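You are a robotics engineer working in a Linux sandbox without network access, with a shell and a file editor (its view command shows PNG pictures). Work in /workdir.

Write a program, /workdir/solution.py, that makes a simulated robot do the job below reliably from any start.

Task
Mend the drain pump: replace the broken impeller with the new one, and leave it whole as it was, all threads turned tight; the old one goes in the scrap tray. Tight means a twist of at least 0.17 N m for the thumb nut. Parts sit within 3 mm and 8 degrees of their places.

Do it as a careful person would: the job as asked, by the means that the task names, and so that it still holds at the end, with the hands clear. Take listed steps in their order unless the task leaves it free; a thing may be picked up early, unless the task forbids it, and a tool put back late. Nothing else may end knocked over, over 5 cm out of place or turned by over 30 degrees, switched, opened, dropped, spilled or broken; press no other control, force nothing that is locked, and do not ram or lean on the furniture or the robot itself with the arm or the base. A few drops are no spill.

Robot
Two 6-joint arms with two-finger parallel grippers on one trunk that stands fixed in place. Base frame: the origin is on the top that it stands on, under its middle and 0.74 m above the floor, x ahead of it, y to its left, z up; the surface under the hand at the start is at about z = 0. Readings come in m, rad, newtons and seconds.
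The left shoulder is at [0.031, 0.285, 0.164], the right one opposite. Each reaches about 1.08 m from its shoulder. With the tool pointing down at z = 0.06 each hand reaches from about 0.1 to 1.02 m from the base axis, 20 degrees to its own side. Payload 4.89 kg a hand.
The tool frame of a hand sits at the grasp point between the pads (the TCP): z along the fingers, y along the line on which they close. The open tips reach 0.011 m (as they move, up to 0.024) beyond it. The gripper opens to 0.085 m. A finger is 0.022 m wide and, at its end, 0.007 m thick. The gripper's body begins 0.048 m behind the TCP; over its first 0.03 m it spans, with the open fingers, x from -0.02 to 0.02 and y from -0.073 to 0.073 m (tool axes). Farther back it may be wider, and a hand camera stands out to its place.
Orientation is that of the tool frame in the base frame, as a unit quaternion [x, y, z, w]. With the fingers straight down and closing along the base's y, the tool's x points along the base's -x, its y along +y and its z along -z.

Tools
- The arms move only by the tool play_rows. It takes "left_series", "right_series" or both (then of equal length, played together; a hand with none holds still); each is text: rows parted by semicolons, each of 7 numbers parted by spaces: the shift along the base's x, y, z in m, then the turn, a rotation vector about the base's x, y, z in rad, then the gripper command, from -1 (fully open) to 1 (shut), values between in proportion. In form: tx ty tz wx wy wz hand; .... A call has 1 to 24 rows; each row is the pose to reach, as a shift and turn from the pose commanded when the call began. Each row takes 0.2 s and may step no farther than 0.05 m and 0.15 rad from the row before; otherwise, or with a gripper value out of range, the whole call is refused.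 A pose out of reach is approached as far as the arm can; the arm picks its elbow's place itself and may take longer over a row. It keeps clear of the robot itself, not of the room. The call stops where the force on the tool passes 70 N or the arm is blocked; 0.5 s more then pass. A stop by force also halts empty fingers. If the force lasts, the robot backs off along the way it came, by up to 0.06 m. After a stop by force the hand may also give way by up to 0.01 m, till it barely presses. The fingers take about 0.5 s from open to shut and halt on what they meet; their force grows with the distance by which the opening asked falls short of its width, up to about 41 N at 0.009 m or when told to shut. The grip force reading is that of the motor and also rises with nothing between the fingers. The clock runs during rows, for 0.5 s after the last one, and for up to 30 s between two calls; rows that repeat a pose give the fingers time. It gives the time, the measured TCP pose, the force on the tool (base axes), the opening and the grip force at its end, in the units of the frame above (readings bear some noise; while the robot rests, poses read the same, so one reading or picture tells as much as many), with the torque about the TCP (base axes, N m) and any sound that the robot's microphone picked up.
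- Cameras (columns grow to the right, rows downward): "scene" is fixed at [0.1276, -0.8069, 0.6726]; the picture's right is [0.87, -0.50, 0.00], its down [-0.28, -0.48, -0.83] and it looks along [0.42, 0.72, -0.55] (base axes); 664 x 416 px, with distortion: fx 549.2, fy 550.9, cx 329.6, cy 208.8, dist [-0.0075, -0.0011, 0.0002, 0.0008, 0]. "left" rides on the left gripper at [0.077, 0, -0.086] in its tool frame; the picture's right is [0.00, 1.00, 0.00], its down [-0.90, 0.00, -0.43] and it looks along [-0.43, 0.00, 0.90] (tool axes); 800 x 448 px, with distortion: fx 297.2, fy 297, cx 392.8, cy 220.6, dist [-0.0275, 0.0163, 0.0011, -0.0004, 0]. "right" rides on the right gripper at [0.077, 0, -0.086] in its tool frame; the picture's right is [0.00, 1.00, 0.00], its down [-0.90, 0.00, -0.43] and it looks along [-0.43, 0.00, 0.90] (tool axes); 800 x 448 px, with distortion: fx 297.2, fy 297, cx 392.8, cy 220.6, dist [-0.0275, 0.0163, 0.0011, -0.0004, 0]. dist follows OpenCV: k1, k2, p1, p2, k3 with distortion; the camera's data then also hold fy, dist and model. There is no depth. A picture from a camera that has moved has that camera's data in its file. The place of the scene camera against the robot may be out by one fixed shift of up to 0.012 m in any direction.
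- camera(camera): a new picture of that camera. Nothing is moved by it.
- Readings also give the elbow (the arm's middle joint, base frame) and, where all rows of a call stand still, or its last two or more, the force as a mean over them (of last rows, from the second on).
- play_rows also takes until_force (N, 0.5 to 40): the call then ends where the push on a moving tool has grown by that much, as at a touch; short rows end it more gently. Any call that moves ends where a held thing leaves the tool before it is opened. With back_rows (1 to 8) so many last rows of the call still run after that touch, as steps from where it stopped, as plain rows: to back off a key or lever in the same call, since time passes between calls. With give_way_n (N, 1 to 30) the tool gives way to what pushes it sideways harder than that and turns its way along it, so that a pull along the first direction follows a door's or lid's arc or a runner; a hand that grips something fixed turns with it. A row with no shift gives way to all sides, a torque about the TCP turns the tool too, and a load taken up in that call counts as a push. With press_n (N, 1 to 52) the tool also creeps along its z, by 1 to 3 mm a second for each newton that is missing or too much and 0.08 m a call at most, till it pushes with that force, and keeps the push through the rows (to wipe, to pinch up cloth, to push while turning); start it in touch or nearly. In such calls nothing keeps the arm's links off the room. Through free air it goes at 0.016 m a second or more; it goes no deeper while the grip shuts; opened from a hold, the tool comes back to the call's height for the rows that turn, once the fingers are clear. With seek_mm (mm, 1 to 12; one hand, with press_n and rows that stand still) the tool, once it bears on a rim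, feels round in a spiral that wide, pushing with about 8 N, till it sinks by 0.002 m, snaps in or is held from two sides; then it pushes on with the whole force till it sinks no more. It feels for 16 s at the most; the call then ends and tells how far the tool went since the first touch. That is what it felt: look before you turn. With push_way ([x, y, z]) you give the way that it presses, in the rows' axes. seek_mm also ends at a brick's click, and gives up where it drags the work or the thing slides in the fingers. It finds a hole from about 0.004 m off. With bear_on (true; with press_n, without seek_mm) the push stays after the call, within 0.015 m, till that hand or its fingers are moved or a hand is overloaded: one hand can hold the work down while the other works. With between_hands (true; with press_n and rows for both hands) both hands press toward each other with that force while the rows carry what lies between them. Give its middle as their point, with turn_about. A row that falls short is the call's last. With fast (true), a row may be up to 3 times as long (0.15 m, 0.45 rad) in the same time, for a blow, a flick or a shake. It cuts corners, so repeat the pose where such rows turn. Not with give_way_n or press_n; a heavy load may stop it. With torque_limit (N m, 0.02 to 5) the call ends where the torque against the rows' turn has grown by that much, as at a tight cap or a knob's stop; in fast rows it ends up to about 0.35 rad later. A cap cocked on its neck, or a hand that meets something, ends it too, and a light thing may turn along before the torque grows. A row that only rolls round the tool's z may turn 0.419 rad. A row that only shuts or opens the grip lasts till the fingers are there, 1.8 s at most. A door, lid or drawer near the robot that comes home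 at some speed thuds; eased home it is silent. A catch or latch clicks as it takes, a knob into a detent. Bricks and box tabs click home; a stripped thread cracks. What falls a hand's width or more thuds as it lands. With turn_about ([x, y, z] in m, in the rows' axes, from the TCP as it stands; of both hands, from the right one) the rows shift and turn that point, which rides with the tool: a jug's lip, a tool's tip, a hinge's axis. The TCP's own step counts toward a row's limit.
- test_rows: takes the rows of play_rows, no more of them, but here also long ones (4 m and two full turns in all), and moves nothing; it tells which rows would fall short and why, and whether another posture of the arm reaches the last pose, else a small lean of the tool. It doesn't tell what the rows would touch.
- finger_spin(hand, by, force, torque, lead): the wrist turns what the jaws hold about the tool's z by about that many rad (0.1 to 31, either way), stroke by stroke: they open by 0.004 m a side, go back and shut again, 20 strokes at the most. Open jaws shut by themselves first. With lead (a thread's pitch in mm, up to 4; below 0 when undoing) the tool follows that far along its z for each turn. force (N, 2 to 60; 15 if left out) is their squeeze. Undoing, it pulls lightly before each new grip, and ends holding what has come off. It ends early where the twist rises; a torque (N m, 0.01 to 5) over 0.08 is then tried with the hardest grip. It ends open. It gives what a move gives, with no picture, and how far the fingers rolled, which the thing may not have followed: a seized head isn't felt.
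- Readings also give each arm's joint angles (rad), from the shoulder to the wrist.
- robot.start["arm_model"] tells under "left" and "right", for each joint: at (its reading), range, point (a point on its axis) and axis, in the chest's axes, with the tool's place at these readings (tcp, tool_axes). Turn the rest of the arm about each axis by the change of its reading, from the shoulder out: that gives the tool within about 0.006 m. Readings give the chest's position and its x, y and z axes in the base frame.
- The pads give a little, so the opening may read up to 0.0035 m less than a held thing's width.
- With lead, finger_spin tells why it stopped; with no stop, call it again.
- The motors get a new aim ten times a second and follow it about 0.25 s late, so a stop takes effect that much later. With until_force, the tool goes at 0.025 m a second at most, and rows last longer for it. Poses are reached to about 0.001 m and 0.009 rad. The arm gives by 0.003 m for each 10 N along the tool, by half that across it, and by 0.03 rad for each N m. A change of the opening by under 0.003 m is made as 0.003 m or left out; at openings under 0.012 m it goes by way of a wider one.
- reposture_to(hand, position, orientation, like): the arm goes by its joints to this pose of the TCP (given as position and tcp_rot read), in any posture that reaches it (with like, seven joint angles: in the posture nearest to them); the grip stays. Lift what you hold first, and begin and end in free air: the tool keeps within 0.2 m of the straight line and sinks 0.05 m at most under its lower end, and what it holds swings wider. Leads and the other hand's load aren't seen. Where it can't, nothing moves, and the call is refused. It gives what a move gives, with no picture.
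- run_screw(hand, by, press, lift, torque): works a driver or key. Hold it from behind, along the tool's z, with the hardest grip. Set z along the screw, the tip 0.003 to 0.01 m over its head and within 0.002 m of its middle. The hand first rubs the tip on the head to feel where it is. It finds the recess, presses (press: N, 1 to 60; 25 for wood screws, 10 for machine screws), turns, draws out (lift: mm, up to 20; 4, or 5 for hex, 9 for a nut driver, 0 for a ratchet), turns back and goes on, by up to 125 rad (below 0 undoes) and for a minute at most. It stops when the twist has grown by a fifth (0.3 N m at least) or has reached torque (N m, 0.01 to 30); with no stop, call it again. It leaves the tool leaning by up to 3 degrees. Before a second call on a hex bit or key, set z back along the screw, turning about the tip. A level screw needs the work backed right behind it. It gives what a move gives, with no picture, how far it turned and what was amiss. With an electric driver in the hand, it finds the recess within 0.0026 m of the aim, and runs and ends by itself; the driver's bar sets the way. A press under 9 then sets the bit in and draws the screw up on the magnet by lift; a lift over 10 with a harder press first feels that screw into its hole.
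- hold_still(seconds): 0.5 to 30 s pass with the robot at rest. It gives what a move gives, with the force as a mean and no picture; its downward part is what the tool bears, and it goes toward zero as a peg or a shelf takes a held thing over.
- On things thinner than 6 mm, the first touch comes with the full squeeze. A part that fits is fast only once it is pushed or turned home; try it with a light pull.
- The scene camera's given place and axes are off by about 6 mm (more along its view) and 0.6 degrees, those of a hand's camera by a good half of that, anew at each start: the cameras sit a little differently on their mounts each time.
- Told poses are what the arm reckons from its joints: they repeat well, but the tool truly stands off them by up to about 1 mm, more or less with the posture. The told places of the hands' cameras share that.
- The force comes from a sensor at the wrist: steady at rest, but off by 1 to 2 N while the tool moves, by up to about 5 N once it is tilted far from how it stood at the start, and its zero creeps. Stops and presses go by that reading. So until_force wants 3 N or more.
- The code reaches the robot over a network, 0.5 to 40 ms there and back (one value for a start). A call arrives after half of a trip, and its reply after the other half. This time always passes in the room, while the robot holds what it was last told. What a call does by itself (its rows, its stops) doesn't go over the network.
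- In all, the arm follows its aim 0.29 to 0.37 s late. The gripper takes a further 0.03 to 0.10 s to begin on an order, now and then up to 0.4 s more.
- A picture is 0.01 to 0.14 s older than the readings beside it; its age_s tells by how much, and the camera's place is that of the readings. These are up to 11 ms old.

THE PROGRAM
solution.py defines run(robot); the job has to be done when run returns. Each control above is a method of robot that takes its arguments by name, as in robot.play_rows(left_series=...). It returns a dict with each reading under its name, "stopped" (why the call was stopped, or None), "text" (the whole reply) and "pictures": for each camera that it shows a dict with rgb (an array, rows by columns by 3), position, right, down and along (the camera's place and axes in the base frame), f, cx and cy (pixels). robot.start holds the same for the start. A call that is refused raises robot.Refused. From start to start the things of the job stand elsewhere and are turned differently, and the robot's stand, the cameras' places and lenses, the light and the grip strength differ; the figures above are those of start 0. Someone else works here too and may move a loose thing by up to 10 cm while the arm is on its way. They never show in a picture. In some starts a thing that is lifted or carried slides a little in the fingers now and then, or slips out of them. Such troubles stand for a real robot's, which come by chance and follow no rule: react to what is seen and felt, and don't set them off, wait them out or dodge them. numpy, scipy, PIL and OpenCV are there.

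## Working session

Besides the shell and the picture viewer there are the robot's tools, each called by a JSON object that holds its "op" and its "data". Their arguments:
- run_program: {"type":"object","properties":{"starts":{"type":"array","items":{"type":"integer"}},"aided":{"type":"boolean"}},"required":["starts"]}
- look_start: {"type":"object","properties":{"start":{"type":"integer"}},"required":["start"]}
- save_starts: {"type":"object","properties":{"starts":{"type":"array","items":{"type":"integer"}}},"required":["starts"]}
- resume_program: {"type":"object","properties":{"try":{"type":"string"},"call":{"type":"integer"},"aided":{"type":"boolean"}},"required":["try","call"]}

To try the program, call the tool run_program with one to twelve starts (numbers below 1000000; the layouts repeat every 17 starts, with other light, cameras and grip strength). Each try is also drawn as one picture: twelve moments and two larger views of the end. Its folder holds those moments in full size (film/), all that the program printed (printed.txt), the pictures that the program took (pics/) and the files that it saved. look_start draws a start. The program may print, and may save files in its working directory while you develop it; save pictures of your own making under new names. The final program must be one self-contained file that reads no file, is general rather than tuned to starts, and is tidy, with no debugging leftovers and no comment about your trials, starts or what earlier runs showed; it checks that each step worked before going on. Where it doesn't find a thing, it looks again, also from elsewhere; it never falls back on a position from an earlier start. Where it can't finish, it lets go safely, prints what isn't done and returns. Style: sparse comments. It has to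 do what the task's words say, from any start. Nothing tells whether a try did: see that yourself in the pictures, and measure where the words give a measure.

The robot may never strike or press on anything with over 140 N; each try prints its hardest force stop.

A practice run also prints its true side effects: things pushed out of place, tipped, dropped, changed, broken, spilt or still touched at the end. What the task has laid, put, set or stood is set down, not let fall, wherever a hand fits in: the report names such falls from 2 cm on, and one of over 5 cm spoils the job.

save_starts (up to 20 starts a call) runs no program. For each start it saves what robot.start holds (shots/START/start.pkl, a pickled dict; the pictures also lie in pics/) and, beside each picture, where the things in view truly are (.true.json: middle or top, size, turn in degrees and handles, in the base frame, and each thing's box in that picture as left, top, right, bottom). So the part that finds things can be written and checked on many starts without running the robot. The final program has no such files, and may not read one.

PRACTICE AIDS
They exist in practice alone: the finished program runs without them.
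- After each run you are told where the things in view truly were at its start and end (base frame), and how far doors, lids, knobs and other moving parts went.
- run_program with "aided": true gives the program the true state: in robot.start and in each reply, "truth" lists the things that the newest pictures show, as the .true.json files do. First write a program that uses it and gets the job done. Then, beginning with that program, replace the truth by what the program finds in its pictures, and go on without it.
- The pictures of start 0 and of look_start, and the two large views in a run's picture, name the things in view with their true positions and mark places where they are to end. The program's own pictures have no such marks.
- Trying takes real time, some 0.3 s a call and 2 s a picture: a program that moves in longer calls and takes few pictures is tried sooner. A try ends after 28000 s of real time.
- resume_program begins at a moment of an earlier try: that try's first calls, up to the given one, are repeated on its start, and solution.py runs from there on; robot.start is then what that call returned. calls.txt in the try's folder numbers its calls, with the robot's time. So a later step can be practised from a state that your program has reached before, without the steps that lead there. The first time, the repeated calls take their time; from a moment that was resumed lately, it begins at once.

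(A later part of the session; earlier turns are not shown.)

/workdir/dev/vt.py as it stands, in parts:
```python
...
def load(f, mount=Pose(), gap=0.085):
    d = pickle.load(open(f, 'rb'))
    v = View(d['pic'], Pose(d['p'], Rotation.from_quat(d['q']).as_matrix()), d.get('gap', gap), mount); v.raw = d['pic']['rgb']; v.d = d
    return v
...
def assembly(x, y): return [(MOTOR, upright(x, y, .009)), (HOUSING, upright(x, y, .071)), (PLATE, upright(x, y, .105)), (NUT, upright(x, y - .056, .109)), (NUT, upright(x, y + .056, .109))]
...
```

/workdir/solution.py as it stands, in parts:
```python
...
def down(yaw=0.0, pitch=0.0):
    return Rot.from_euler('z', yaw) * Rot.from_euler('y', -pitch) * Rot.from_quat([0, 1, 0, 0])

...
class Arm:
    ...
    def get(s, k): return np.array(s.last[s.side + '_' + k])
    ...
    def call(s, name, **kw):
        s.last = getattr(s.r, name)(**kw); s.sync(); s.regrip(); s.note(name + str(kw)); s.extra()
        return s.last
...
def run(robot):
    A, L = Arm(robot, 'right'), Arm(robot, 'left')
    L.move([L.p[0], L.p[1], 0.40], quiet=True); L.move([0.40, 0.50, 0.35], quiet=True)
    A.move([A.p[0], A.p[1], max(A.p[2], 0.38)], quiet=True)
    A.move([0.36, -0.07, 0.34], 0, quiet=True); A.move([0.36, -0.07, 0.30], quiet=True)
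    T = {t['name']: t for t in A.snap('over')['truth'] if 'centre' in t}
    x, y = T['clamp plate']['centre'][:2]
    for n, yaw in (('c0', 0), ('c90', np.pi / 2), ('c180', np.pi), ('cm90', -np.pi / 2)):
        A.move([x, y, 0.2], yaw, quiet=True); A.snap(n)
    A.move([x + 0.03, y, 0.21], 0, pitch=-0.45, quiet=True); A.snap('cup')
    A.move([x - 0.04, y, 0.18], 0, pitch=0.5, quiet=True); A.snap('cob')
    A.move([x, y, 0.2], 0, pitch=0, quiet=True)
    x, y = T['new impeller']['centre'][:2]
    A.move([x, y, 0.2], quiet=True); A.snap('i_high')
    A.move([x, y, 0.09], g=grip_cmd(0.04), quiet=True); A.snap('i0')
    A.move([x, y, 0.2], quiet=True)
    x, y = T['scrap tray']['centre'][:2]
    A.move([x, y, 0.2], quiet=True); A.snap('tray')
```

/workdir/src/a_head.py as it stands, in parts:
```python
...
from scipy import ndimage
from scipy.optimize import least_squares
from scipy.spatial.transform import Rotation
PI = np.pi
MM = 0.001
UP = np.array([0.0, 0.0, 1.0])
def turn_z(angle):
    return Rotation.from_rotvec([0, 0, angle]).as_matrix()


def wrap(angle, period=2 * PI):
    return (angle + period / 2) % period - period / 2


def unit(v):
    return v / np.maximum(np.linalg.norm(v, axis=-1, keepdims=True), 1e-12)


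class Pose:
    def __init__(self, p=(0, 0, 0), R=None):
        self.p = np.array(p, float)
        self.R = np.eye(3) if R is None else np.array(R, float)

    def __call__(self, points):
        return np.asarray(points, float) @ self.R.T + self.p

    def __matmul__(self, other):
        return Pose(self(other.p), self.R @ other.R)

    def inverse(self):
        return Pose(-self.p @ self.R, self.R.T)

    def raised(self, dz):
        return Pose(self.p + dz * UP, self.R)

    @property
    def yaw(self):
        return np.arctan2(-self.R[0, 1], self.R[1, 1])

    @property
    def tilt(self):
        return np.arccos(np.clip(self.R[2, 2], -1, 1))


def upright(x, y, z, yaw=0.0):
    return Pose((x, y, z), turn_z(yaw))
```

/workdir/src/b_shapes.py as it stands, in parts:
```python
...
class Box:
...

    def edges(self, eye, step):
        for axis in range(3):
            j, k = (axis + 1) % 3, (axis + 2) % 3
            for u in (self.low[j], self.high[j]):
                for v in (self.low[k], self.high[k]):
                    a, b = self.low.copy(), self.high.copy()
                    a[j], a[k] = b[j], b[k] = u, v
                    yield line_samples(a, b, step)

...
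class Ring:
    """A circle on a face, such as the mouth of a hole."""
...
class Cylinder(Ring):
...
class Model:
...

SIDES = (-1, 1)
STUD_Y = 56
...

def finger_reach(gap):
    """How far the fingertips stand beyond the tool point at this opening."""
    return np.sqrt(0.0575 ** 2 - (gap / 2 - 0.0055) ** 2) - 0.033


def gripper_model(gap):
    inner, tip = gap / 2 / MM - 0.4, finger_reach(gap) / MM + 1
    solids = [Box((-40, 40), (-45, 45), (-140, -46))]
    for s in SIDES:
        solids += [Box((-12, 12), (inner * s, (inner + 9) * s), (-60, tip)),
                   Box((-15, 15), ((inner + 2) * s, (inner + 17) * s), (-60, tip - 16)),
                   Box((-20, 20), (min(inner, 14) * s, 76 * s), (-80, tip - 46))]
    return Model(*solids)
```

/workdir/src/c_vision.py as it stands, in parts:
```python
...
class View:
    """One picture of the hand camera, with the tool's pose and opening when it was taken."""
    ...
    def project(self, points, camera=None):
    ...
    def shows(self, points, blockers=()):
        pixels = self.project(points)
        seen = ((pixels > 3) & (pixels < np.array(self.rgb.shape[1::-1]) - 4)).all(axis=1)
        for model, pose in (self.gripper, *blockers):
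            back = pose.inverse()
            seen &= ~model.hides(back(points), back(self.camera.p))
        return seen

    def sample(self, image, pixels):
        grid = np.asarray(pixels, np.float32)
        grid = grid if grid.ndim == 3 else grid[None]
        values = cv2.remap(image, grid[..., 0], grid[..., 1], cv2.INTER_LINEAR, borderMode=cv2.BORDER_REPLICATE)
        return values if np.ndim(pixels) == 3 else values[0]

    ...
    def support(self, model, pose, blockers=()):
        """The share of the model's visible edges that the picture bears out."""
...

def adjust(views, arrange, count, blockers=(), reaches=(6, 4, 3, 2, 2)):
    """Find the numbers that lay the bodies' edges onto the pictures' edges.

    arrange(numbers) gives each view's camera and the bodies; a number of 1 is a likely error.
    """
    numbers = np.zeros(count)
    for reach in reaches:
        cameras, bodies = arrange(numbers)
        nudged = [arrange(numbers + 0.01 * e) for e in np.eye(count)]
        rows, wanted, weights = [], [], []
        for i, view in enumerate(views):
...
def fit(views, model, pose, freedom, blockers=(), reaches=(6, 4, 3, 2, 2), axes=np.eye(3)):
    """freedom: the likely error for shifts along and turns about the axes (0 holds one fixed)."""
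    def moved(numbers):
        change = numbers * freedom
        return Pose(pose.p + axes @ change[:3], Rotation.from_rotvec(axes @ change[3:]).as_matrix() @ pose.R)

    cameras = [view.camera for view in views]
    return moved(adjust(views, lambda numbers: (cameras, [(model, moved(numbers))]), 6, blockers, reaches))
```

```bash
cd /workdir; python - <<'E'
s=open('src/b_shapes.py').read()
i=s.index('SIDES = (-1, 1)'); j=s.index('def finger_reach')
s=s[:i]+'''class Group(Model):
    """Several models, each at its pose, as one."""

    def __init__(self, *members):
        self.members = members

    def hides(self, points, eye):
        return np.any([model.hides(pose.inverse()(points), pose.inverse()(eye)) for model, pose in self.members], axis=0)

    def all_edges(self, eye, step):
        for model, pose in self.members:
            for points, tangents in model.all_edges(pose.inverse()(eye), step):
                yield pose(points), tangents @ pose.R.T


SIDES = (-1, 1)
STUD_Y = 56
NUT = Model(Cylinder(7, (0, 6)), Cylinder(12.4, (6, 16)), Ring(3.3, 16), Ring(3.3, 0))
PLATE = Model(Box((-23.9, 23.9), (-68, 68), (0, 4)), Ring(17.5, 4), Ring(17.5, 0),
              *(Box((21.6 * s, 23.9 * s), (-36, 36), (4, 12.8)) for s in SIDES),
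              *(Ring(3.5, z, (0, STUD_Y * s)) for s in SIDES for z in (0, 4)))
HOUSING = Model(Cylinder(36, (0, 34)), Cylinder(16, (34, 65)), Ring(11.8, 66.3),
                Cylinder(11.2, (-72, -34), (0, 18.2), axis=0))
IMPELLER = Model(Cylinder(7.5, (0, 25.7)), Box((-21, 21), (-1.5, 1.5), (1, 13.7)),
                 Box((-1.5, 1.5), (-21, 21), (1, 13.7)))
TRAY = Model(Box((-55, 55), (-45, 45), (24.9, 25)), Box((-52, 52), (-42, 42), (24.9, 25)))
MOTOR = Model(Box((-49.9, 49.9), (-70, 70), (0, 3)), Box((-30, 30), (-30, 30), (3, 52), drawn=False),
              Box((30, 48), (-25, 25), (8, 46), drawn=False), Box((-56, -42), (-18, 18), (54, 78), drawn=False),
              Cylinder(41.7, (52, 62), drawn=False), Ring(41.8, 67.5), Ring(30.8, 62), Ring(36, 62),
              Box((-10, 10), (-68, 68), (54.3, 60.3)),
              *(Cylinder(5.7, (60, 92.5), (0, STUD_Y * s), drawn=False) for s in SIDES),
              *(Cylinder(2.5, (92.5, 113.5), (0, STUD_Y * s)) for s in SIDES))


'''+s[j:]
s=s.replace('''    def edges(self, eye, step):
        pieces = [e for solid in self.solids if solid.drawn for e in solid.edges(eye, step)]
        points, tangents = (np.concatenate(column) for column in zip(*pieces))
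''','''    def all_edges(self, eye, step):
        for solid in self.solids:
            if solid.drawn:
                yield from solid.edges(eye, step)

    def edges(self, eye, step):
        points, tangents = (np.concatenate(column) for column in zip(*self.all_edges(eye, step)))
''')
open('src/b_shapes.py','w').write(s)
s=open('src/c_vision.py').read()
s=s.replace('''

def adjust(''','''
    def edge_field(self, grid, cell, blockers):
        """Edge directions (as doubled angles) of the picture, laid onto a level grid."""
        pixel = np.linalg.norm(grid - self.camera.p, axis=-1).min() / self.focal[0]
        flat = self.sample(cv2.GaussianBlur(self.tone, (0, 0), max(0.3, 0.5 * cell / pixel)), self.project(grid))
        along_x, along_y = np.gradient(flat, axis=(0, 1))
        field = ((along_x + 1j * along_y) ** 2).mean(axis=2)
        seen = self.shows(grid[::2, ::2].reshape(-1, 3), blockers).reshape(grid[::2, ::2].shape[:2])
        seen = seen.repeat(2, axis=0).repeat(2, axis=1)[:grid.shape[0], :grid.shape[1]]
        return ndimage.gaussian_filter(seen * field / (np.abs(field) + 0.03 ** 2), 0.6).astype(np.complex64)

    def matches(self, model, base, span, yaws, blockers=(), count=4, cell=1.5 * MM):
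        """The likeliest poses of the model within a span of the base pose, at its height and lean."""
        points, tangents = model.edges(base.inverse()(base.p + 10 * UP), 2 * cell)
        points, tangents = points @ base.R.T, tangents @ base.R.T
        level = np.flatnonzero(np.abs(tangents[:, 2]) < 0.7)
        level = level[::max(1, len(level) // 120)]
        points, tangents = points[level], tangents[level]
        margin = int(np.hypot(points[:, 0], points[:, 1]).max() / cell) + 2
        half = (np.array(span) / cell).astype(int)
        axes = [base.p[k] + cell * np.arange(-half[k] - margin, half[k] + margin + 1) for k in (0, 1)]
        heights = np.round(points[:, 2] / (2 * cell)) * 2 * cell
        fields = {h: self.edge_field(np.stack(np.meshgrid(*axes, [base.p[2] + h], indexing="ij"), -1)[:, :, 0],
                                     cell, blockers) for h in set(heights)}
        scores = np.zeros((len(yaws), *(2 * half + 1)), np.float32)
        for score, yaw in zip(scores, yaws):
            cells = np.round(points @ turn_z(yaw).T / cell).astype(int) + margin
            wanted = -np.exp(-2j * (np.arctan2(tangents[:, 1], tangents[:, 0]) + yaw)).astype(np.complex64)
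            for (i, j, _), h, direction in zip(cells, heights, wanted):
                score += (fields[h][i:i + score.shape[0], j:j + score.shape[1]] * direction).real
        best = scores.max(axis=0)
        peaks = np.argwhere(best == ndimage.maximum_filter(best, 7))
        peaks = peaks[np.argsort(-best[tuple(peaks.T)])[:count]]
        return [Pose(base.p + cell * np.r_[peak - half, 0], turn_z(yaws[scores[:, peak[0], peak[1]].argmax()]) @ base.R)
                for peak in peaks]

    def tint(self, points):
        """Red against blue and red against green at these points."""
        red, green, blue = np.log(np.median(self.sample(self.rgb, self.project(points)), axis=0) + 5)
        return np.array([red - blue, red - green])


def adjust(''',1)
open('src/c_vision.py','w').write(s)
E
cat > dev/t6.py <<'E'
exec(open('/workdir/dev/vt.py').read())
import time
M = pickle.load(open('/workdir/dev/mounts.pkl', 'rb'))
PUMP = Group(*[(m, Pose(p.p - [0, 0, .009])) for m, p in assembly(0, 0)])
def ring(r, z, at=(0, 0)): a = np.arange(8) * PI / 4; return np.c_[at[0] + r * np.cos(a), at[1] + r * np.sin(a), np.full(8, z)] * MM
def go(v, name, model, probes, yaws, z=.009, cell=1.5 * MM, bl=()):
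    t = time.time(); out = []
    mat = v.tint(np.stack(np.meshgrid(np.linspace(.25, .45, 9), np.linspace(-.35, .2, 15), [.009]), -1).reshape(-1, 3))
    for p in v.matches(model, upright(.37, -.07, z), (.17, .42), yaws, bl, cell=cell):
        p = fit([v], model, p, [.003, .003, 0, 0, 0, .05], bl, reaches=(4, 3, 2, 2))
        out.append(f'({p.p[0]:.3f} {p.p[1]:.3f} {np.degrees(p.yaw):.0f} s={v.support(model, p, bl):.2f} t={(v.tint(p(probes)) - mat).round(2)})')
    print(' ', name, f'{time.time() - t:.1f}s', *out[:2])
for s in (0, 1, 4, 11, 14):
    v = load(f'/workdir/runs/015_start{s}/over.pkl'); print(s)
    go(v, 'pump', PUMP, ring(14, 128), np.arange(0, 2 * PI, .06), cell=2.5 * MM)
    v = load(f'/workdir/runs/015_start{s}/over.pkl', Pose(*M[s][:2])); bl = [(PUMP, Pose(*M[s][2][0]))]
    go(v, 'imp', IMPELLER, ring(4, 26), np.arange(0, PI / 2, .1), bl=bl)
    go(v, 'tray', TRAY, ring(25, 4), np.arange(0, PI, .06), cell=2.5 * MM, bl=bl)
    go(v, 'plate', PLATE, ring(8, 4, (0, 40)), np.arange(0, PI, .05), cell=2 * MM, bl=bl)
    go(v, 'housing', HOUSING, ring(26, 34), np.arange(0, 2 * PI, .1), cell=2 * MM, bl=bl)
for n in ('010_start0/h0', '010_start0/p0', '010_start0/n0', '005_start0/open', '008_start0/shaft3'):
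    v = load(f'/workdir/runs/{n}.pkl', Pose(*M[0][:2])); print(n)
    go(v, 'plate', PLATE, ring(8, 4, (0, 40)), np.arange(0, PI, .05), cell=2 * MM)
    go(v, 'housing', HOUSING, ring(26, 34), np.arange(0, 2 * PI, .1), cell=2 * MM)
    go(v, 'nut', NUT, ring(8, 16), [0])
E
python dev/t6.py; python - <<'E'
import pickle
s=pickle.load(open('/workdir/shots/0/start.pkl','rb')); print(s.keys()); print(str(s['arm_model'])[:700])
E
```

```text
0
  pump 1.1s (0.394 -0.072 -0 s=0.68 t=[-0.01  0.01]) (0.457 -0.051 -13 s=0.19 t=[0.09 0.07])
  imp 0.4s (0.387 0.116 69 s=0.75 t=[0.05 0.05]) (0.394 -0.348 6 s=0.23 t=[0.08 0.03])
  tray 0.4s (0.430 -0.288 90 s=0.51 t=[1.01 1.  ]) (0.444 -0.387 0 s=0.32 t=[0.05 0.01])
  plate 1.1s (0.541 -0.039 171 s=0.33 t=[0.13 0.09]) (0.503 -0.279 2 s=0.22 t=[0.23 0.13])
  housing 1.0s (0.424 -0.266 52 s=0.18 t=[0.99 0.98]) (0.424 -0.255 63 s=0.19 t=[0.99 0.97])
1
  pump 1.1s (0.388 -0.073 -1 s=0.54 t=[-0.02  0.  ]) (0.385 -0.017 -172 s=0.20 t=[0.06 0.04])
  imp 0.4s (0.327 0.071 44 s=0.70 t=[0.02 0.04]) (0.393 -0.330 1 s=0.39 t=[1.29 1.27])
  tray 0.4s (0.429 -0.288 89 s=0.50 t=[0.97 0.97]) (0.427 -0.273 90 s=0.40 t=[1.   0.99])
  plate 1.1s (0.540 -0.022 161 s=0.31 t=[0.01 0.  ]) (0.490 -0.293 175 s=0.22 t=[0.92 0.87])
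  housing 1.0s (0.426 -0.283 126 s=0.22 t=[0.9  0.88]) (0.423 -0.263 53 s=0.22 t=[0.98 0.96])
4
  pump 1.0s (0.389 -0.071 0 s=0.65 t=[-0.03  0.01]) (0.392 -0.180 -176 s=0.18 t=[0.8  0.78])
  imp 0.4s (0.408 0.082 44 s=0.77 t=[0.01 0.02]) (0.396 -0.167 6 s=0.26 t=[0.84 0.86])
  tray 0.4s (0.400 -0.207 7 s=0.49 t=[0.87 0.88]) (0.266 0.234 90 s=0.21 t=[-0.02 -0.04])
  plate 1.0s (0.483 -0.197 4 s=0.21 t=[ 0.01 -0.02]) (0.483 -0.208 4 s=0.22 t=[ 0.   -0.02])
  housing 1.0s (0.411 -0.196 -84 s=0.16 t=[0.85 0.87]) (0.378 -0.200 160 s=0.19 t=[0.82 0.83])
11
  pump 1.0s (0.395 -0.172 0 s=0.71 t=[-0.02  0.04]) (0.346 -0.167 -1 s=0.20 t=[-0.07  0.02])
  imp 0.4s (0.372 0.039 29 s=0.75 t=[-0.03  0.03]) (0.393 -0.428 1 s=0.38 t=[1.57 1.49])
  tray 0.4s (0.430 -0.386 90 s=0.50 t=[1.09 1.08]) (0.427 -0.369 90 s=0.38 t=[1.12 1.11])
  plate 1.1s (0.540 -0.117 166 s=0.34 t=[0.07 0.06]) (0.413 -0.394 0 s=0.36 t=[1.18 1.15])
  housing 1.0s (0.362 -0.119 -171 s=0.28 t=[0.14 0.09]) (0.425 -0.361 50 s=0.23 t=[1.01 1.  ])
14
  pump 1.1s (0.395 -0.068 0 s=0.72 t=[-0.02  0.01]) (0.391 -0.121 -6 s=0.23 t=[0.17 0.05])
  imp 0.4s (0.343 0.045 26 s=0.75 t=[-0.03 -0.01]) (0.483 -0.347 5 s=0.22 t=[ 0.07 -0.01])
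  tray 0.4s (0.431 -0.290 90 s=0.53 t=[1.13 1.04]) (0.420 -0.274 89 s=0.38 t=[1.14 1.05])
  plate 1.1s (0.542 -0.010 166 s=0.34 t=[0.02 0.  ]) (0.539 -0.036 166 s=0.32 t=[-0.01 -0.01])
  housing 1.0s (0.425 -0.259 65 s=0.25 t=[1.1 1. ]) (0.439 -0.302 -115 s=0.24 t=[1.1  1.05])
010_start0/h0
  plate 0.9s (0.258 -0.081 -0 s=0.63 t=[0.04 0.05]) (0.259 -0.048 0 s=0.31 t=[-0.04 -0.03])
  housing 0.7s (0.300 0.091 1 s=0.72 t=[-0.09 -0.01]) (0.247 -0.028 91 s=0.17 t=[ 0.09 -0.02])
  nut 0.1s (0.328 0.091 -0 s=0.33 t=[-0.03  0.  ]) (0.256 -0.066 -0 s=0.20 t=[-0.1  -0.06])
010_start0/p0
  plate 0.9s (0.259 -0.081 0 s=0.76 t=[-0.04 -0.  ]) (0.258 -0.053 0 s=0.36 t=[-0.08 -0.02])
  housing 0.7s (0.258 -0.072 85 s=0.17 t=[-0.05 -0.02]) (0.258 -0.116 -159 s=0.21 t=[-0.01 -0.02])
  nut 0.1s (0.258 -0.090 0 s=0.24 t=[-0.09 -0.06]) (0.259 -0.034 0 s=0.25 t=[-0.05 -0.01])
010_start0/n0
  plate 0.9s (0.231 -0.235 3 s=0.15 t=[-0.09 -0.07]) (0.234 -0.056 -0 s=0.23 t=[-0.02 -0.01])
  housing 0.7s (0.230 -0.197 114 s=0.11 t=[-0.12 -0.04]) (0.229 -0.240 -90 s=0.12 t=[0.23 0.08])
  nut 0.1s (0.261 -0.259 -0 s=0.82 t=[1.22 0.27]) (0.261 -0.200 0 s=0.81 t=[1.32 0.31])
005_start0/open
  plate 0.9s (0.490 -0.076 175 s=0.20 t=[ 0.   -0.02]) (0.491 -0.062 6 s=0.20 t=[-0.02 -0.03])
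  housing 0.7s (0.405 -0.070 92 s=0.40 t=[-0.    0.04]) (0.299 0.091 -84 s=0.69 t=[-0.02  0.01])
  nut 0.1s (0.352 -0.083 -0 s=0.34 t=[0.01 0.05]) (0.295 0.133 -0 s=0.20 t=[0.01 0.02])
008_start0/shaft3
  plate 0.9s (0.259 -0.081 -0 s=0.70 t=[0.01 0.  ]) (0.395 -0.118 91 s=0.30 t=[0.08 0.05])
  housing 0.7s (0.394 -0.057 93 s=0.43 t=[-0.05  0.  ]) (0.417 -0.125 -27 s=0.26 t=[0.15 0.02])
  nut 0.1s (0.390 -0.115 0 s=0.40 t=[0.03 0.02]) (0.395 -0.110 -0 s=0.39 t=[0.06 0.06])
dict_keys(['stopped', 'text', 'time_s', 'left_position', 'left_tcp_rot', 'left_ft_force', 'left_moment', 'left_finger_gap', 'left_finger_force', 'left_joint angles', 'left_elbow', 'right_position', 'right_tcp_rot', 'right_ft_force', 'right_moment', 'right_finger_gap', 'right_finger_force', 'right_joint angles', 'right_elbow', 'chest position', 'chest axes', 'pictures', 'arm_model'])
{'left': {'at': [0.21345, 0.17279, 0.00017, 1.54723, 1.72177, 1.56975, 0.21555], 'range': [[-2.96706, 2.96706], [-1.65806, 1.95477], [0.0, 0.0], [0.03491, 2.86234], [-1.15192, 4.76475], [-2.96706, 2.96706], [-3.05433, 3.05433]], 'point': [[0.06, 0.42, 0.0], [0.0308, 0.2851, 0.0], [0.0308, 0.2851, 0.0], [0.13, 0.3977, 0.4187], [0.5088, 0.3156, 0.3604], [0.4819, 0.1915, 0.3604], [0.5798, 0.1702, 0.2606]], 'axis': [[0.0, 0.0, -1.0], [0.2118, 0.9773, 0.0], [0.0, 0.0, 0.0], [0.2118, 0.9773, 0.0], [-0.2118, -0.9773, 0.0], [0.9773, -0.2118, 0.0018], [-0.0015, 0.0014, 1.0]], 'slides': [False, False, False, False, False, False, False], 'tcp': [0.58, 0.17, 0.1185], 'tool_axes': [[-1.0, -0.0022, -0.001
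```

```bash
cd /workdir; for r in 011 013; do grep -v '>>' runs/${r}_start0/printed.txt | grep -v 'creep' | sed 's/ tilt=\[[^]]*\]//; s/ gf=.*STOP/ STOP/; s/p=\[[ 0-9.-]* \(0\.[0-9]*\) *\]/z=\1/' | cut -c1-120 | head -48; echo; done | head -75
```

```text
[677.1] finger_spin{'hand': 'right', 'by': 31, 'lead': 1.0, 'torque': 0.22}: z=0.1401 yaw=-129.9 F=[ 0.   0.3 -0.4] M=[-
: [[1.0, 0.0, 0.0], [0.0, 1.0, 0.0], [0.0, 0.0, 1.0]]
fingers rolled: 17.977
strokes: 7
    T thumb nut [0.261, -0.26, 0.017] 89.0 0
    T thumb nut [0.394, -0.126, 0.12] -36.0 0
    T pump motor [0.391, -0.07, 0.066] -90.0 0
[738.9] finger_spin{'hand': 'right', 'by': 31, 'lead': 1.0, 'torque': 0.22}: z=0.137 yaw=-130.5 F=[0.  0.9 0.8] M=[-0.12
: [[1.0, 0.0, 0.0], [0.0, 1.0, 0.0], [0.0, 0.0, 1.0]]
fingers rolled: 15.708
strokes: 6
    T thumb nut [0.261, -0.26, 0.017] 89.0 0
    T thumb nut [0.394, -0.127, 0.118] 145.0 0
    T pump motor [0.391, -0.071, 0.066] -90.0 0
[828.7] finger_spin{'hand': 'right', 'by': 31, 'lead': 1.0, 'torque': 0.22}: z=0.1385 yaw=-40.0 F=[-0.5  1.1  0.6] M=[-0
: [[1.0, 0.0, 0.0], [0.0, 1.0, 0.0], [0.0, 0.0, 1.0]]
fingers rolled: 14.748
strokes: 7
stopped: the twist at the wrist rose to the torque asked for
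    T thumb nut [0.261, -0.26, 0.017] 89.0 0
    T thumb nut [0.394, -0.126, 0.115] 8.0 0
    T pump motor [0.391, -0.07, 0.066] -90.0 0
[ 0.417 -0.019  0.     2.15   2.133  1.573  1.115]
[830.2] move: z=0.1388 yaw=-40.0 F=[-0.4  0.4  1.5] M=[-0.11  0.06  0.01] gap=0.0245 gf=40.9
[831.4] move: z=0.1388 yaw=-40.9 F=[0.2 0.4 1.1] M=[-0.07  0.04  0.07] gap=0.0245 gf=40.6
[832.6] move: z=0.1388 yaw=-41.9 F=[0.2 0.3 0.6] M=[-0.05  0.03  0.06] gap=0.0245 gf=41.0
[833.9] move: z=0.1388 yaw=-43.2 F=[0.3 0.4 0.5] M=[-0.07  0.05  0.06] gap=0.0245 gf=39.9
[835.1] move: z=0.1388 yaw=-44.0 F=[0.6 0.2 0.2] M=[-0.03  0.1   0.06] gap=0.0245 gf=41.1
[836.4] move: z=0.1388 yaw=-45.5 F=[0.6 0.6 0.8] M=[-0.12  0.11  0.07] gap=0.0245 gf=40.6
[837.6] move: z=0.1388 yaw=-46.4 F=[0.7 0.8 0.5] M=[-0.12  0.12  0.08] gap=0.0245 gf=41.0
[838.8] move: z=0.1388 yaw=-48.0 F=[1.1 0.4 0.6] M=[-0.09  0.19  0.05] gap=0.0245 gf=40.4
[840.0] move: z=0.1388 yaw=-48.9 F=[1.1 0.4 1.2] M=[-0.16  0.23  0.06] gap=0.0245 gf=40.9
    T thumb nut [0.261, -0.26, 0.017] 89.0 0
    T thumb nut [0.394, -0.126, 0.115] 0.0 0
    T pump motor [0.391, -0.07, 0.066] -90.0 0

[615.1] move: z=0.1425 yaw=-0.1 F=[0.3 0.3 0.7] M=[-0.06  0.06 -0.01] gap=0.0248 gf=41.2
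[616.9] turn: z=0.1422 yaw=-119.7 F=[0.  0.2 0.8] M=[-0.04  0.02  0.03] gap=0.0248 gf=40.9
[621.8]   regrip: z=0.1421 yaw=180.2 F=[-0.6 -0.2  1. ] M=[-0.14  0.03  0.  ] gap=0.0248 gf=40.7
[625.0] turn: z=0.1413 yaw=-119.7 F=[0.2 0.6 1.1] M=[-0.11  0.03  0.02] gap=0.0248 gf=40.4
[629.9]   regrip: z=0.1413 yaw=180.1 F=[-0.6 -0.8  1.5] M=[-0.08 -0.02  0.01] gap=0.0248 gf=40.9
[633.1] turn: z=0.1405 yaw=-120.0 F=[0.2 0.6 0.9] M=[-0.1  -0.01  0.02] gap=0.0248 gf=40.5
[637.7]   regrip: z=0.1406 yaw=180.2 F=[-0.8 -0.7  1.3] M=[-0.13 -0.05 -0.01] gap=0.0248 gf=40.4
[641.0] turn: z=0.1397 yaw=-119.7 F=[0.4 0.  0.6] M=[ 0.   -0.07  0.01] gap=0.0248 gf=40.3
[645.8]   regrip: z=0.1393 yaw=180.2 F=[ 0.  -0.9  0.4] M=[-0.1  -0.02  0.  ] gap=0.0248 gf=40.4
[649.1] turn: z=0.1384 yaw=-119.7 F=[0.3 0.4 0.3] M=[-0.07 -0.03  0.01] gap=0.0248 gf=40.9
[653.9]   regrip: z=0.1383 yaw=179.9 F=[ 0.  -0.9  0.4] M=[-0.19  0.01  0.02] gap=0.0248 gf=40.7
[657.2] turn: z=0.1377 yaw=-119.7 F=[0.  0.9 0.8] M=[-0.12  0.    0.01] gap=0.0248 gf=40.7
[662.1]   regrip: z=0.1375 yaw=180.2 F=[ 0.3  0.8 -0.2] M=[-0.1   0.03  0.02] gap=0.0248 gf=40.5
[665.3] turn: z=0.1365 yaw=-120.0 F=[0.  0.  0.3] M=[-0.07 -0.05  0.02] gap=0.0248 gf=40.2
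[669.3]   regrip: z=0.137 yaw=90.2 F=[-1.6  0.5  1. ] M=[-0.12  0.    0.  ] gap=0.0248 gf=40.6
[673.2] turn: z=0.1366 yaw=-90.1 F=[0.  0.4 0.6] M=[-0.09  0.04  0.01] gap=0.0248 gf=40.7
    T clamp plate [0.394, -0.07, 0.112] -90.0 0
    T thumb nut [0.261, -0.26, 0.017] 89.0 0
    T thumb nut [0.394, -0.126, 0.117] -27.0 0
    T pump motor [0.391, -0.07, 0.066] -90.0 0
[674.4] move: z=0.1365 yaw=-90.1 F=[0.4 1.1 0.8] M=[-0.17  0.07  0.  ] gap=0.0364 gf=0.1
[675.2] move: z=0.1765 yaw=-90.1 F=[-0.3  1.1 -0.1] M=[-0.16 -0.03 -0.02] gap=0.0364 gf=0.1
[678.3] move: z=0.1998 yaw=0.1 F=[0.4 0.5 0.7] M=[-0.08  0.08 -0.01] gap=0.0403 gf=0.0
[679.9] move: z=0.0372 yaw=0.0 F=[-0.2  0.9  1. ] M=[-0.13 -0.02  0.  ] gap=0.0403 gf=0.1
[681.8] move: z=0.037 yaw=0.0 F=[-0.4  0.2  0.9] M=[-0.04 -0.05 -0.02] gap=0.0248 gf=40.5
[683.2] move: z=0.1804 yaw=0.0 F=[ 0.6  0.9 -0.5] M=[-0.13  0.09 -0.02] gap=0.0248 gf=40.8
[685.4] move: z=0.1795 yaw=0.0 F=[-0.5  0.  -0.2] M=[-0.01 -0.06 -0.01] gap=0.0248 gf=41.1
[686.2] move: z=0.1582 yaw=0.0 F=[-0.1  1.1  1.1] M=[-0.16  0.01  0.  ] gap=0.0248 gf=40.6
[688.7] move: z=0.1428 yaw=0.0 F=[0.5 0.3 1. ] M=[-0.03  0.06  0.  ] gap=0.0248 STOP stopped in row 10 (right hand): the
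    T thumb nut [0.394, -0.014, 0.123] 89.0 0
    T thumb nut [0.394, -0.126, 0.117] -27.0 0
    T pump motor [0.391, -0.07, 0.066] -90.0 0
[689.6] move: z=0.1428 yaw=0.0 F=[ 1.1  0.7 -0.1] M=[-0.06  0.08 -0.01] gap=0.0248 gf=40.8
[691.4] turn: z=0.1424 yaw=-119.9 F=[-0.4  1.1  0.8] M=[-0.16 -0.01  0.02] gap=0.0248 gf=40.2
[696.4]   regrip: z=0.142 yaw=180.3 F=[0.4 0.7 1.4] M=[-0.09  0.07 -0.02] gap=0.0248 gf=40.4
[699.6] turn: z=0.1412 yaw=-120.0 F=[-0.4  0.7  0.9] M=[-0.11 -0.01  0.02] gap=0.0248 gf=40.7
[704.4]   regrip: z=0.141 yaw=180.0 F=[-0.2  1.2  0.2] M=[-0.15 -0.03 -0.03] gap=0.0248 gf=40.5
[707.6] turn: z=0.1405 yaw=-120.0 F=[1.3 2.4 0. ] M=[ 0.01 -0.04  0.02] gap=0.0248 gf=41.5
[712.5]   regrip: z=0.1405 yaw=179.9 F=[0.3 1.7 0.7] M=[-0.07  0.04  0.01] gap=0.0248 gf=40.9
```

```bash
cd /workdir; python - <<'E'
s=open('src/a_head.py').read()
s=s.replace('''    @property
    def yaw(self):''','''    def nudged(self, change, axes=np.eye(3)):
        """Shifted along and turned about the axes by the six numbers."""
        return Pose(self.p + axes @ change[:3], Rotation.from_rotvec(axes @ change[3:]).as_matrix() @ self.R)

    @property
    def yaw(self):''')
open('src/a_head.py','w').write(s)
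s=open('src/c_vision.py').read()
i=s.index('    def moved(numbers):')
s=s[:i]+'''    cameras = [view.camera for view in views]
    numbers = adjust(views, lambda n: (cameras, [(model, pose.nudged(n * freedom, axes))]), 6, blockers, reaches)
    return pose.nudged(numbers * freedom, axes)
'''
open('src/c_vision.py','w').write(s)
s=open('src/b_shapes.py').read()
s=s.replace("solids = [Box((-40, 40), (-45, 45), (-140, -46))]","solids = [Box((-40, 40), (-45, 45), (-140, -46))]")
s+='''

def distances_from_hand(tool, gap, points):
    """How far each point stays from the hand and its camera as they come in along the tool's z."""
    local, distances = tool.inverse()(points), []
    for box in (*gripper_model(gap).solids, Box((40, 100), (-25, 25), (-120, -66))):
        outside = np.maximum(np.maximum(box.low - local, local - box.high), 0)
        outside[:, 2] = np.maximum(local[:, 2] - box.high[2], 0)
        distances.append(np.linalg.norm(outside, axis=1))
    return np.min(distances, axis=0)
'''
s=s.replace('''    def edges(self, eye, step):
        points, tangents = (np''','''    def cloud(self):
        eye = np.array([1.0, 0.0, 0.0])
        return np.concatenate([points for solid in self.solids for points, _ in solid.edges(eye, 6 * MM)])

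    def edges(self, eye, step):
        points, tangents = (np''')
open('src/b_shapes.py','w').write(s)
E
cat > src/d_hand.py <<'E'


# ---------------------------------------------------------------- moving a hand
# An aim is (x, y, z, lean about x, lean about y, yaw); its yaw may run past half a turn.

DOWN = np.diag([-1.0, 1.0, -1.0])
HIGHER = np.array([0, 0, 1.0, 0, 0, 0])


def tool_pose(aim):
    return Pose(aim[:3], turn_z(aim[5]) @ Rotation.from_rotvec([aim[3], aim[4], 0]).as_matrix() @ DOWN)


def aim_for(tool, near_yaw=0.6):
    turn = tool.R @ DOWN
    quat = Rotation.from_matrix(turn).as_quat()
    yaw = near_yaw + wrap(2 * np.arctan2(quat[2], quat[3]) - near_yaw)
    return np.r_[tool.p, Rotation.from_matrix(turn_z(-yaw) @ turn).as_rotvec()[:2], yaw]


def plumb(position, yaw):
    return np.r_[position, 0, 0, yaw]


class Hand:
    def __init__(self, robot, side):
        self.robot, self.side, self.reply = robot, side, robot.start
        self.opening = self.gap if self.read("finger_force") < 5 else 0.0
        self.catch_up()

    def read(self, name):
        return np.array(self.reply[f"{self.side}_{name}"], float)

    @property
    def gap(self):
        return float(self.read("finger_gap"))

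    @property
    def tool(self):
        return Pose(self.read("position"), Rotation.from_quat(self.read("tcp_rot")).as_matrix())

    @property
    def middle_yaw(self):
        """The yaw at which the wrist is in the middle of its range."""
        return self.read("joint angles")[0] * (1 if self.side == "right" else -1)

    def measured(self):
        wrist = self.read("joint angles")[6] * (1 if self.side == "right" else -1)
        return aim_for(self.tool, self.middle_yaw - wrist)

    def catch_up(self):
        """Count further moves from where the tool really is."""
        self.aim = self.measured()

    def play(self, steps, **options):
        """Play (aim, opening) steps as one call. True if the last aim was reached."""
        start, rows = tool_pose(self.aim), []
        for aim, opening in steps:
            turn = Rotation.from_matrix(tool_pose(aim).R @ start.R.T).as_rotvec()
            if abs(turn[2] - (aim[5] - self.aim[5])) > PI:
                turn -= 2 * PI * unit(turn)
            row = (*(aim[:3] - start.p), *turn, np.clip(1 - 2 * opening / 0.085, -1, 1))
            rows.append(" ".join(f"{value:.5f}" for value in row))
        self.reply = self.robot.play_rows(**{f"{self.side}_series": ";".join(rows)}, **options)
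        self.aim, self.opening = steps[-1]
        error = self.measured() - self.aim
        reached = not self.reply["stopped"] and np.abs(error[:3]).max() < 4 * MM and np.abs(error[3:]).max() < 0.1
        if not reached or "press_n" in options:
            self.catch_up()
        return reached

    def move(self, aim, opening=None, step=0.04, **options):
        opening = self.opening if opening is None else opening
        change = aim - self.aim
        count = max(1, int(np.ceil(max(np.linalg.norm(change[:3]) / step, np.linalg.norm(change[3:]) / 0.135))))
        steps = [(self.aim + change * k / count, opening) for k in (*range(1, count + 1), count)]
        return all(self.play(steps[k:k + 21], **options) for k in range(0, len(steps), 21))

    def feel(self, aim, force=5.0, step=2 * MM):
        """Move slowly until something is touched. True if nothing was."""
        return self.move(aim, step=step, until_force=force)

    def press(self, force, rows=6, **options):
        self.play([(self.aim, self.opening)] * rows, press_n=force, **options)

    def set_opening(self, opening):
        self.play([(self.aim, opening)] * 2)

    def rolling(self, angle, rise, opening):
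        count = max(1, int(np.ceil(abs(angle) / 0.41)))
        return [(self.aim + np.array([0, 0, rise, 0, 0, angle]) * k / count, opening) for k in range(1, count + 1)]

    def regrip(self, yaw, opening):
        back = self.rolling(yaw - self.aim[5], 0, opening)
        return self.play([(self.aim, opening)] * 2 + back + [back[-1]] * 2 + [(back[-1][0], 0.0)])
E
cat > src/e_job.py <<'E'


# ---------------------------------------------------------------- the parts

class Stuck(Exception):
    """The job cannot go on."""


class Again(Exception):
    """A part was lost or would not go in, and has to be taken anew."""


def circle(radius, z, at=(0, 0)):
    angle = np.arange(8) * PI / 4
    return np.c_[at[0] + radius * np.cos(angle), at[1] + radius * np.sin(angle), np.full(8, z)] * MM


# Limits of red against blue and of red against green, compared with the mat.
GREY = ((-0.35, -0.2), (0.35, 0.25))
BRASS = ((0.55, -0.1), (3.0, 0.6))
BROWN = ((0.35, 0.08), (3.0, 0.7))
RED = ((0.5, 0.55), (4.0, 4.0))


class Part:
    """Sizes are given in mm. grip: the tool point's height over the underside; lead_in: the height
    over its seat at which the part first meets the pump; period: the turn after which it looks the same."""

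    def __init__(self, name, model, colour, face, period, width=0, opening=0, grip=0, grip_yaws=(0,),
                 seat=(0, 0, 0), lead_in=0, play=(0, 0, 0), least_support=0.48):
        self.name, self.model, self.colour, self.face, self.period = name, model, colour, face, period
        self.width, self.opening, self.grip, self.lead_in = width * MM, opening * MM, grip * MM, lead_in * MM
        self.grip_yaws, self.seat, self.least_support = grip_yaws, Pose(np.array(seat) * MM), least_support
        self.play = np.array([play[0] * MM, play[1] * MM, 0, 0, 0, play[2]])
        self.cloud = model.cloud()
        self.height, self.radius = self.cloud[:, 2].max(), np.hypot(*self.cloud[:, :2].T).max()
        self.pose, self.in_hand, self.seated = None, None, False


def thumb_nut(side):
    return Part(f"{'left' if side > 0 else 'right'} thumb nut", NUT, BRASS, circle(8, 16), 0, 24.8, 34, 27.5,
                np.arange(12) * PI / 6, (0, side * STUD_Y, 100), 14)


def impeller(name, colour, least_support):
    return Part(name, IMPELLER, colour, circle(4, 26), PI / 2, 14.8, 26, 41, np.arange(4) * PI / 2,
                (0, 0, 64), 13, (0, 0, 0.2), least_support)


BOARD_HEIGHT = 0.009
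BOARD = np.array([[-0.172, -0.382], [0.112, 0.382]])  # its free top, from the pump's axis
TRAY_FLOOR = 4 * MM
CARRY_HEIGHT = 0.2
YAW_RANGE = (-1.6, 2.75)
RIGHT_ARM_BASE = np.array([0.06, -0.42])
FLAT = np.array([3 * MM, 3 * MM, 0, 0, 0, 0.05])

PITCH = 1 * MM
THREAD = 6.1 * MM
STROKE = 2.62  # half the wrist's swing
TIGHT = 0.25


# ---------------------------------------------------------------- finding things

class Bench:
    """The hands and what is known about the things on the board."""

    def __init__(self, robot):
        self.robot = robot
        self.hand, self.helper = Hand(robot, "right"), Hand(robot, "left")
        self.nuts = [thumb_nut(side) for side in SIDES]
        self.plate = Part("clamp plate", PLATE, GREY, circle(8, 4, (0, 38)), PI, 47.9, 60, 24,
                          (PI / 2, -PI / 2), (0, 0, 96), 33, (1, 1, 0.02))
        self.housing = Part("housing", HOUSING, GREY, circle(28, 34), 2 * PI, 32, 48, 65,
                            (0, 0.5, -0.5, 1.0, -1.0), (0, 0, 62), 12, (1, 1, 0.03), 0.5)
        self.old = impeller("broken impeller", BROWN, 0.35)
        self.new = impeller("new impeller", GREY, 0.48)
        self.tray = Part("scrap tray", TRAY, RED, circle(28, 4), PI, least_support=0.35)
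        self.parts = [self.housing, self.plate, *self.nuts, self.old, self.new, self.tray]
        self.mount, self.mat_tint, self.pump, self.held = Pose(), np.zeros(2), None, None

    def look(self):
        picture = self.robot.camera(camera="right")["pictures"]["right"]
        return View(picture, self.hand.tool, self.hand.gap, self.mount)

    def standing(self, but=None):
        return [p for p in self.parts if p.pose is not None and p is not but and p is not self.held]

    def hand_blockers(self):
        held = [(self.held.model, self.hand.tool @ self.held.in_hand)] if self.held else []
        return [(gripper_model(self.helper.gap), self.helper.tool), *held]

    def blockers(self, but):
        others = [(p.model, p.pose) for p in self.standing(but) if p is not self.tray]
        return [(MOTOR, self.pump), *others, *self.hand_blockers()]

    def obstacles(self, but):
        return np.concatenate([self.pump(MOTOR.cloud()), *(p.pose(p.cloud) for p in self.standing(but))])

    def in_tray(self, position):
        return self.tray.pose is not None and (np.abs(self.tray.pose.inverse()(position)[:2]) < (0.05, 0.04)).all()

    def travel(self, aim, height=CARRY_HEIGHT):
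        """Rise, cross over and stop above the aim."""
        here, there = self.hand.aim.copy(), aim.copy()
        there[2] = height + (BOARD_HEIGHT if self.pump is None else self.pump.p[2])
        here[2] = max(here[2], there[2])
        for stop in (here, np.r_[there[:2], here[2], there[3:]], there):
            if np.abs(stop - self.hand.aim).max() > 1.5 * MM:
                self.go(stop)

    def go(self, aim, **options):
        reached = self.hand.move(aim, **options)
        self.check_grip()
        if not reached and not self.hand.move(aim, **options):
            self.check_grip()
            raise Again("the hand did not get there")

    def check_grip(self):
        part = self.held
        if part and self.hand.gap < part.width - 4 * MM:
            self.held, part.pose, part.seated = None, None, False
            raise Again(f"the {part.name} slipped from the fingers")

    def find_pump(self):
        seated = [p for p in self.parts if p.seated]
        whole = Group((MOTOR, Pose()), *((p.model, p.seat) for p in seated))
        level = BOARD_HEIGHT if self.pump is None else self.pump.p[2]
        for x, y in ((0.36, -0.05), (0.36, -0.3), (0.36, 0.2), (0.3, -0.15), (0.45, -0.15)):
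            self.travel(plumb((x, y, 0), 0), 0.3)
            view, blockers = self.look(), self.hand_blockers()
            poses = [fit([view], whole, pose, FLAT, blockers) for pose in view.matches(
                whole, upright(x, y, level), (0.18, 0.35), np.arange(0, 2 * PI, 0.06), blockers, cell=2.5 * MM)]
            pose = max(poses, key=lambda pose: view.support(whole, pose, blockers))
            if view.support(whole, pose, blockers) > 0.4:
                self.pump = pose
                for part in seated:
                    part.pose = pose @ part.seat
                mat = np.mgrid[-0.16:0.1:12j, -0.36:0.36:25j, 0:0:1j].reshape(3, -1).T
                self.mat_tint = view.tint(pose(mat)[view.shows(pose(mat), blockers)])
                return view
        raise Stuck("the pump was not found")

    def measure_pump(self, views, calibrate=False):
        """Fit the pump with all that sits on it, and if asked the camera's mount. True if they fit."""
        seated = [p for p in self.standing() if p.seated]
        offsets = [self.pump.inverse() @ p.pose for p in seated]
        blockers = self.hand_blockers()
        freedom = np.array([np.repeat([4 * MM, 0.007], 3) * calibrate, FLAT + (0, 0, 2 * MM * calibrate, 0, 0, 0),
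                            *(p.play for p in seated)])
        free = freedom > 0

        def state(numbers):
            changes = freedom.copy()
            changes[free] *= numbers
            pump = self.pump.nudged(changes[1])
            poses = [pump @ offset.nudged(change) for offset, change in zip(offsets, changes[2:])]
            return self.mount.nudged(changes[0]), pump, poses

        def arrange(numbers):
            mount, pump, poses = state(numbers)
            return [view.told @ mount for view in views], [(MOTOR, pump), *zip((p.model for p in seated), poses)]

        reaches = (12, 9, 7, 5, 3, 2, 2, 1.5) if calibrate else (6, 4, 3, 2, 1.5)
        numbers = adjust(views, arrange, free.sum(), blockers, reaches)
        cameras, bodies = arrange(numbers)
        for view, camera in zip(views, cameras):
            view.camera = camera
        if np.mean([view.support(Group(*bodies), Pose(), blockers) for view in views]) < 0.45:
            return False
        self.mount, self.pump, poses = state(numbers)
        for part, pose in zip(seated, poses):
            part.pose = pose
        return True

    def calibrate(self):
        """Look at the pump from all sides, to learn how the camera really sits on the hand."""
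        for _ in range(3):
            views = [self.find_pump()]
            x, y, z = self.pump.p
            for aim in (plumb((x, y, z + 0.19), -PI / 2), (x + 0.03, y, z + 0.2, 0, 0.45, 0),
                        (x - 0.04, y, z + 0.175, 0, -0.5, 0), *(plumb((x, y, z + 0.19), k * PI / 2) for k in range(3))):
                self.go(np.array(aim))
                views.append(self.look())
            if self.measure_pump(views, calibrate=True):
                return
        raise Stuck("the pump does not look as expected")

    def has_colour(self, view, part, pose):
        tint = view.tint(pose(part.face)) - self.mat_tint
        return (tint > part.colour[0]).all() and (tint < part.colour[1]).all()

    def spot(self, view, part, centre, span):
        """Look for a loose part around a place on the board, and note its pose if it is there."""
        blockers = self.blockers(part)
        yaws = np.arange(0, part.period, 3 * MM / part.radius) if part.period else [0.0]
        twins = [p.pose.p for p in self.standing(part) if p.model is part.model]
        freedom = FLAT * (1, 1, 1, 1, 1, part.period > 0)
        best, most = None, part.least_support
        for pose in view.matches(part.model, upright(*centre[:2], self.pump.p[2]), span, yaws, blockers,
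                                 cell=1.5 * MM if part.radius < 0.03 else 2 * MM):
            if part is not self.tray and self.in_tray(pose.p):
                pose = pose.raised(TRAY_FLOOR)
            pose = fit([view], part.model, pose, freedom, blockers)
            support = view.support(part.model, pose, blockers)
            if (support > most and self.has_colour(view, part, pose)
                    and all(np.linalg.norm(pose.p - twin) > part.radius for twin in twins)):
                best, most = pose, support
        if best is not None:
            part.pose, part.seated = best, False
        return best is not None

    def sighted(self, part):
        """Take a picture and find the part in it, near its last place."""
        view = self.look()
        if not part.seated:
            return self.spot(view, part, part.pose.p, (0.12, 0.12))
        return self.measure_pump([view]) and self.sits(view, part)

    def sits(self, view, part):
        return view.support(part.model, part.pose, self.blockers(part)) > part.least_support - 0.1

    def search(self, part):
        """Find a part that is not where it was."""
        if part.seated:
            self.find_pump()
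            return
        for x, y, yaw in ((-0.03, 0, 0), (-0.03, 0.2, 0), (-0.03, -0.2, 0), (0, 0.05, PI / 2), (0, -0.05, -PI / 2),
                          (0, 0, 2.7)):
            self.travel(plumb(self.pump((x, y, 0)), yaw), 0.28)
            if self.spot(self.look(), part, self.pump((-0.03, 0, 0)), (0.17, 0.42)):
                return
        raise Stuck(f"the {part.name} was not found")

    def note_moves(self, view):
        """Follow the loose things that should be in this picture."""
        for part in self.standing():
            blockers = self.blockers(part)
            if (not part.seated and view.shows(part.pose(part.face), blockers).all()
                    and view.support(part.model, part.pose, blockers) < part.least_support):
                self.spot(view, part, part.pose.p, (0.12, 0.12))


# ---------------------------------------------------------------- handling

class Job(Bench):
    def fence(self):
        """Points before and behind the board, where the trunk and the leaflet stand."""
        along = np.arange(-0.4, 0.4, 0.02)
        return self.pump(np.concatenate([np.c_[np.full(40, x), along, np.full(40, 0.3)] for x in (-0.24, 0.17)]))

    def roomiest(self, part, aims):
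        """Of the aims that the wrist reaches, the one with the most room around the hand."""
        points = np.concatenate([self.obstacles(part), self.fence()])

        def cost(aim):
            distances = distances_from_hand(tool_pose(aim), part.opening, points)
            beyond = max(0, YAW_RANGE[0] - aim[5], aim[5] - YAW_RANGE[1])
            return np.exp(-distances / (3 * MM)).sum() + 0.05 * abs(aim[5] - 0.1) + 1000 * beyond

        return min(aims, key=cost)

    def grip_aim(self, part):
        position = part.pose.p + part.grip * UP
        if part.seated:
            return plumb(position, (PI / 2 if part is self.old else part.grip_yaws[0])
                         + (part.pose.yaw if part in (self.plate, self.housing) else self.pump.yaw))
        return self.roomiest(part, [plumb(position, 0.6 + wrap(part.pose.yaw + turn - 0.6)) for turn in part.grip_yaws])

    def grasp(self, part):
        hand = self.hand
        over = part.height - part.grip + finger_reach(part.opening) + 12 * MM
        for _ in range(6):
            if part.pose is None:
                self.search(part)
            self.travel(self.grip_aim(part))
            if not self.sighted(part):
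                self.search(part)
                continue
            aim = self.grip_aim(part)
            self.travel(aim)
            self.go(aim + over * HIGHER, opening=part.opening)
            if not self.sighted(part) or np.linalg.norm(part.pose.p[:2] - aim[:2]) > 8 * MM:
                continue
            turn = wrap(self.grip_aim(part)[5] - aim[5], part.period) if part.period else 0
            aim = plumb(part.pose.p + part.grip * UP, aim[5] + (turn if abs(turn) < 0.2 else 0))
            hand.catch_up()
            hand.move(aim + (over - 8 * MM) * HIGHER)
            if hand.feel(aim, 6, 4 * MM) or hand.aim[2] < aim[2] + 1.5 * MM:
                hand.set_opening(0)
                if abs(hand.gap - part.width) < 2.5 * MM:
                    return
                hand.set_opening(part.opening)
        raise Stuck(f"the {part.name} could not be gripped")

    def hold(self, part):
        """Note how the part, still at rest, lies in the shut fingers."""
        view = self.look()
        pose = fit([view], part.model, part.pose, FLAT * (1, 1, 1, 1, 1, part.period > 0), self.blockers(part))
        part.in_hand, self.held = view.tool.inverse() @ pose, part

    def follow_slide(self, view):
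        """Measure the held part anew if it has slid in the fingers."""
        part, axes = self.held, view.tool.R
        before = view.tool @ part.in_hand
        freedom = np.array([2 * MM, 0.3 * MM, 2 * MM, 0.003, 0.05, 0.03 * (part.period > 0)])
        poses = [fit([view], part.model, before.nudged(np.array([x, 0, z, 0, tilt, 0]), axes), freedom, axes=axes)
                 for x, z, tilt in ((0, 0, 0), (0, 4 * MM, 0), (0, 8 * MM, 0), (3 * MM, 2 * MM, 0), (-3 * MM, 2 * MM, 0),
                                    (0, 2 * MM, 0.15), (0, 2 * MM, -0.15))]
        pose = max(poses, key=lambda pose: view.support(part.model, pose))
        if view.support(part.model, pose) > view.support(part.model, before) + 0.12:
            part.in_hand = view.tool.inverse() @ pose
            return True
        return False

    def carry_aim(self, target):
        return aim_for(target @ self.held.in_hand.inverse())

    def let_go(self):
        part, self.held = self.held, None
        part.pose = self.hand.tool @ part.in_hand
        self.hand.set_opening(part.opening)
        self.hand.move(self.hand.aim + 0.03 * HIGHER, step=0.02)

    def lift(self, part):
        """Lift the part clear. False if it is held fast."""
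        clear = self.hand.aim + (part.lead_in if part.seated else 0) * HIGHER + 4 * MM * HIGHER
        free = self.hand.feel(clear, 6 if part in self.nuts else 12, 3 * MM)
        self.check_grip()
        if free:
            part.seated = False
        return free

    def take(self, part):
        if part is self.old and part.seated:
            self.pull_impeller()
        elif part in self.nuts and part.seated:
            self.unscrew(part)
        else:
            self.grasp(part)
            self.hold(part)
            if not self.lift(part):
                self.let_go()
                raise Again(f"the {part.name} would not lift")

    def bring(self, part, deliver):
        for _ in range(8):
            try:
                if self.held is not part:
                    self.take(part)
                deliver(part)
                return
            except Again as trouble:
                print(f"Trying again: {trouble}.")
        raise Stuck(f"the {part.name} could not be brought to its place")

    def free_place(self, part, shunned=()):
        """An upright pose on the near half of the board, with room around it and out of the other hand's way."""
        others = cKDTree(np.concatenate([self.obstacles(part), *shunned])[:, :2])
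        yaw = self.pump.yaw + wrap((self.hand.tool @ part.in_hand).yaw - self.pump.yaw) // max(part.period, 7) * 0
        best, most = None, -np.inf
        for x in (-0.13, -0.11, -0.09):
            for y in np.arange(-0.34, 0.35, 0.02):
                pose = upright(*self.pump((x, y, 0)), yaw)
                footprint = part.cloud[:, :2] + (x, y)
                if ((footprint < BOARD[0] + 6 * MM).any() or (footprint > BOARD[1] - 6 * MM).any()
                        or np.linalg.norm(pose.p[:2] - RIGHT_ARM_BASE) < 0.3):
                    continue
                room = others.query(pose(part.cloud)[:, :2])[0].min()
                merit = 20 * min(room, 0.04) - np.hypot(x, y)
                if merit > most:
                    best, most = pose, merit
        return best

    def set_down(self, part, target):
        """Lower the held part onto the target. False if something was in the way."""
        aim = self.carry_aim(target)
        self.go(aim + 0.025 * HIGHER)
        self.hand.feel(aim + 0.008 * HIGHER, step=4 * MM) and self.hand.feel(aim - 0.006 * HIGHER)
        self.check_grip()
        if self.hand.aim[2] > aim[2] + 4 * MM:
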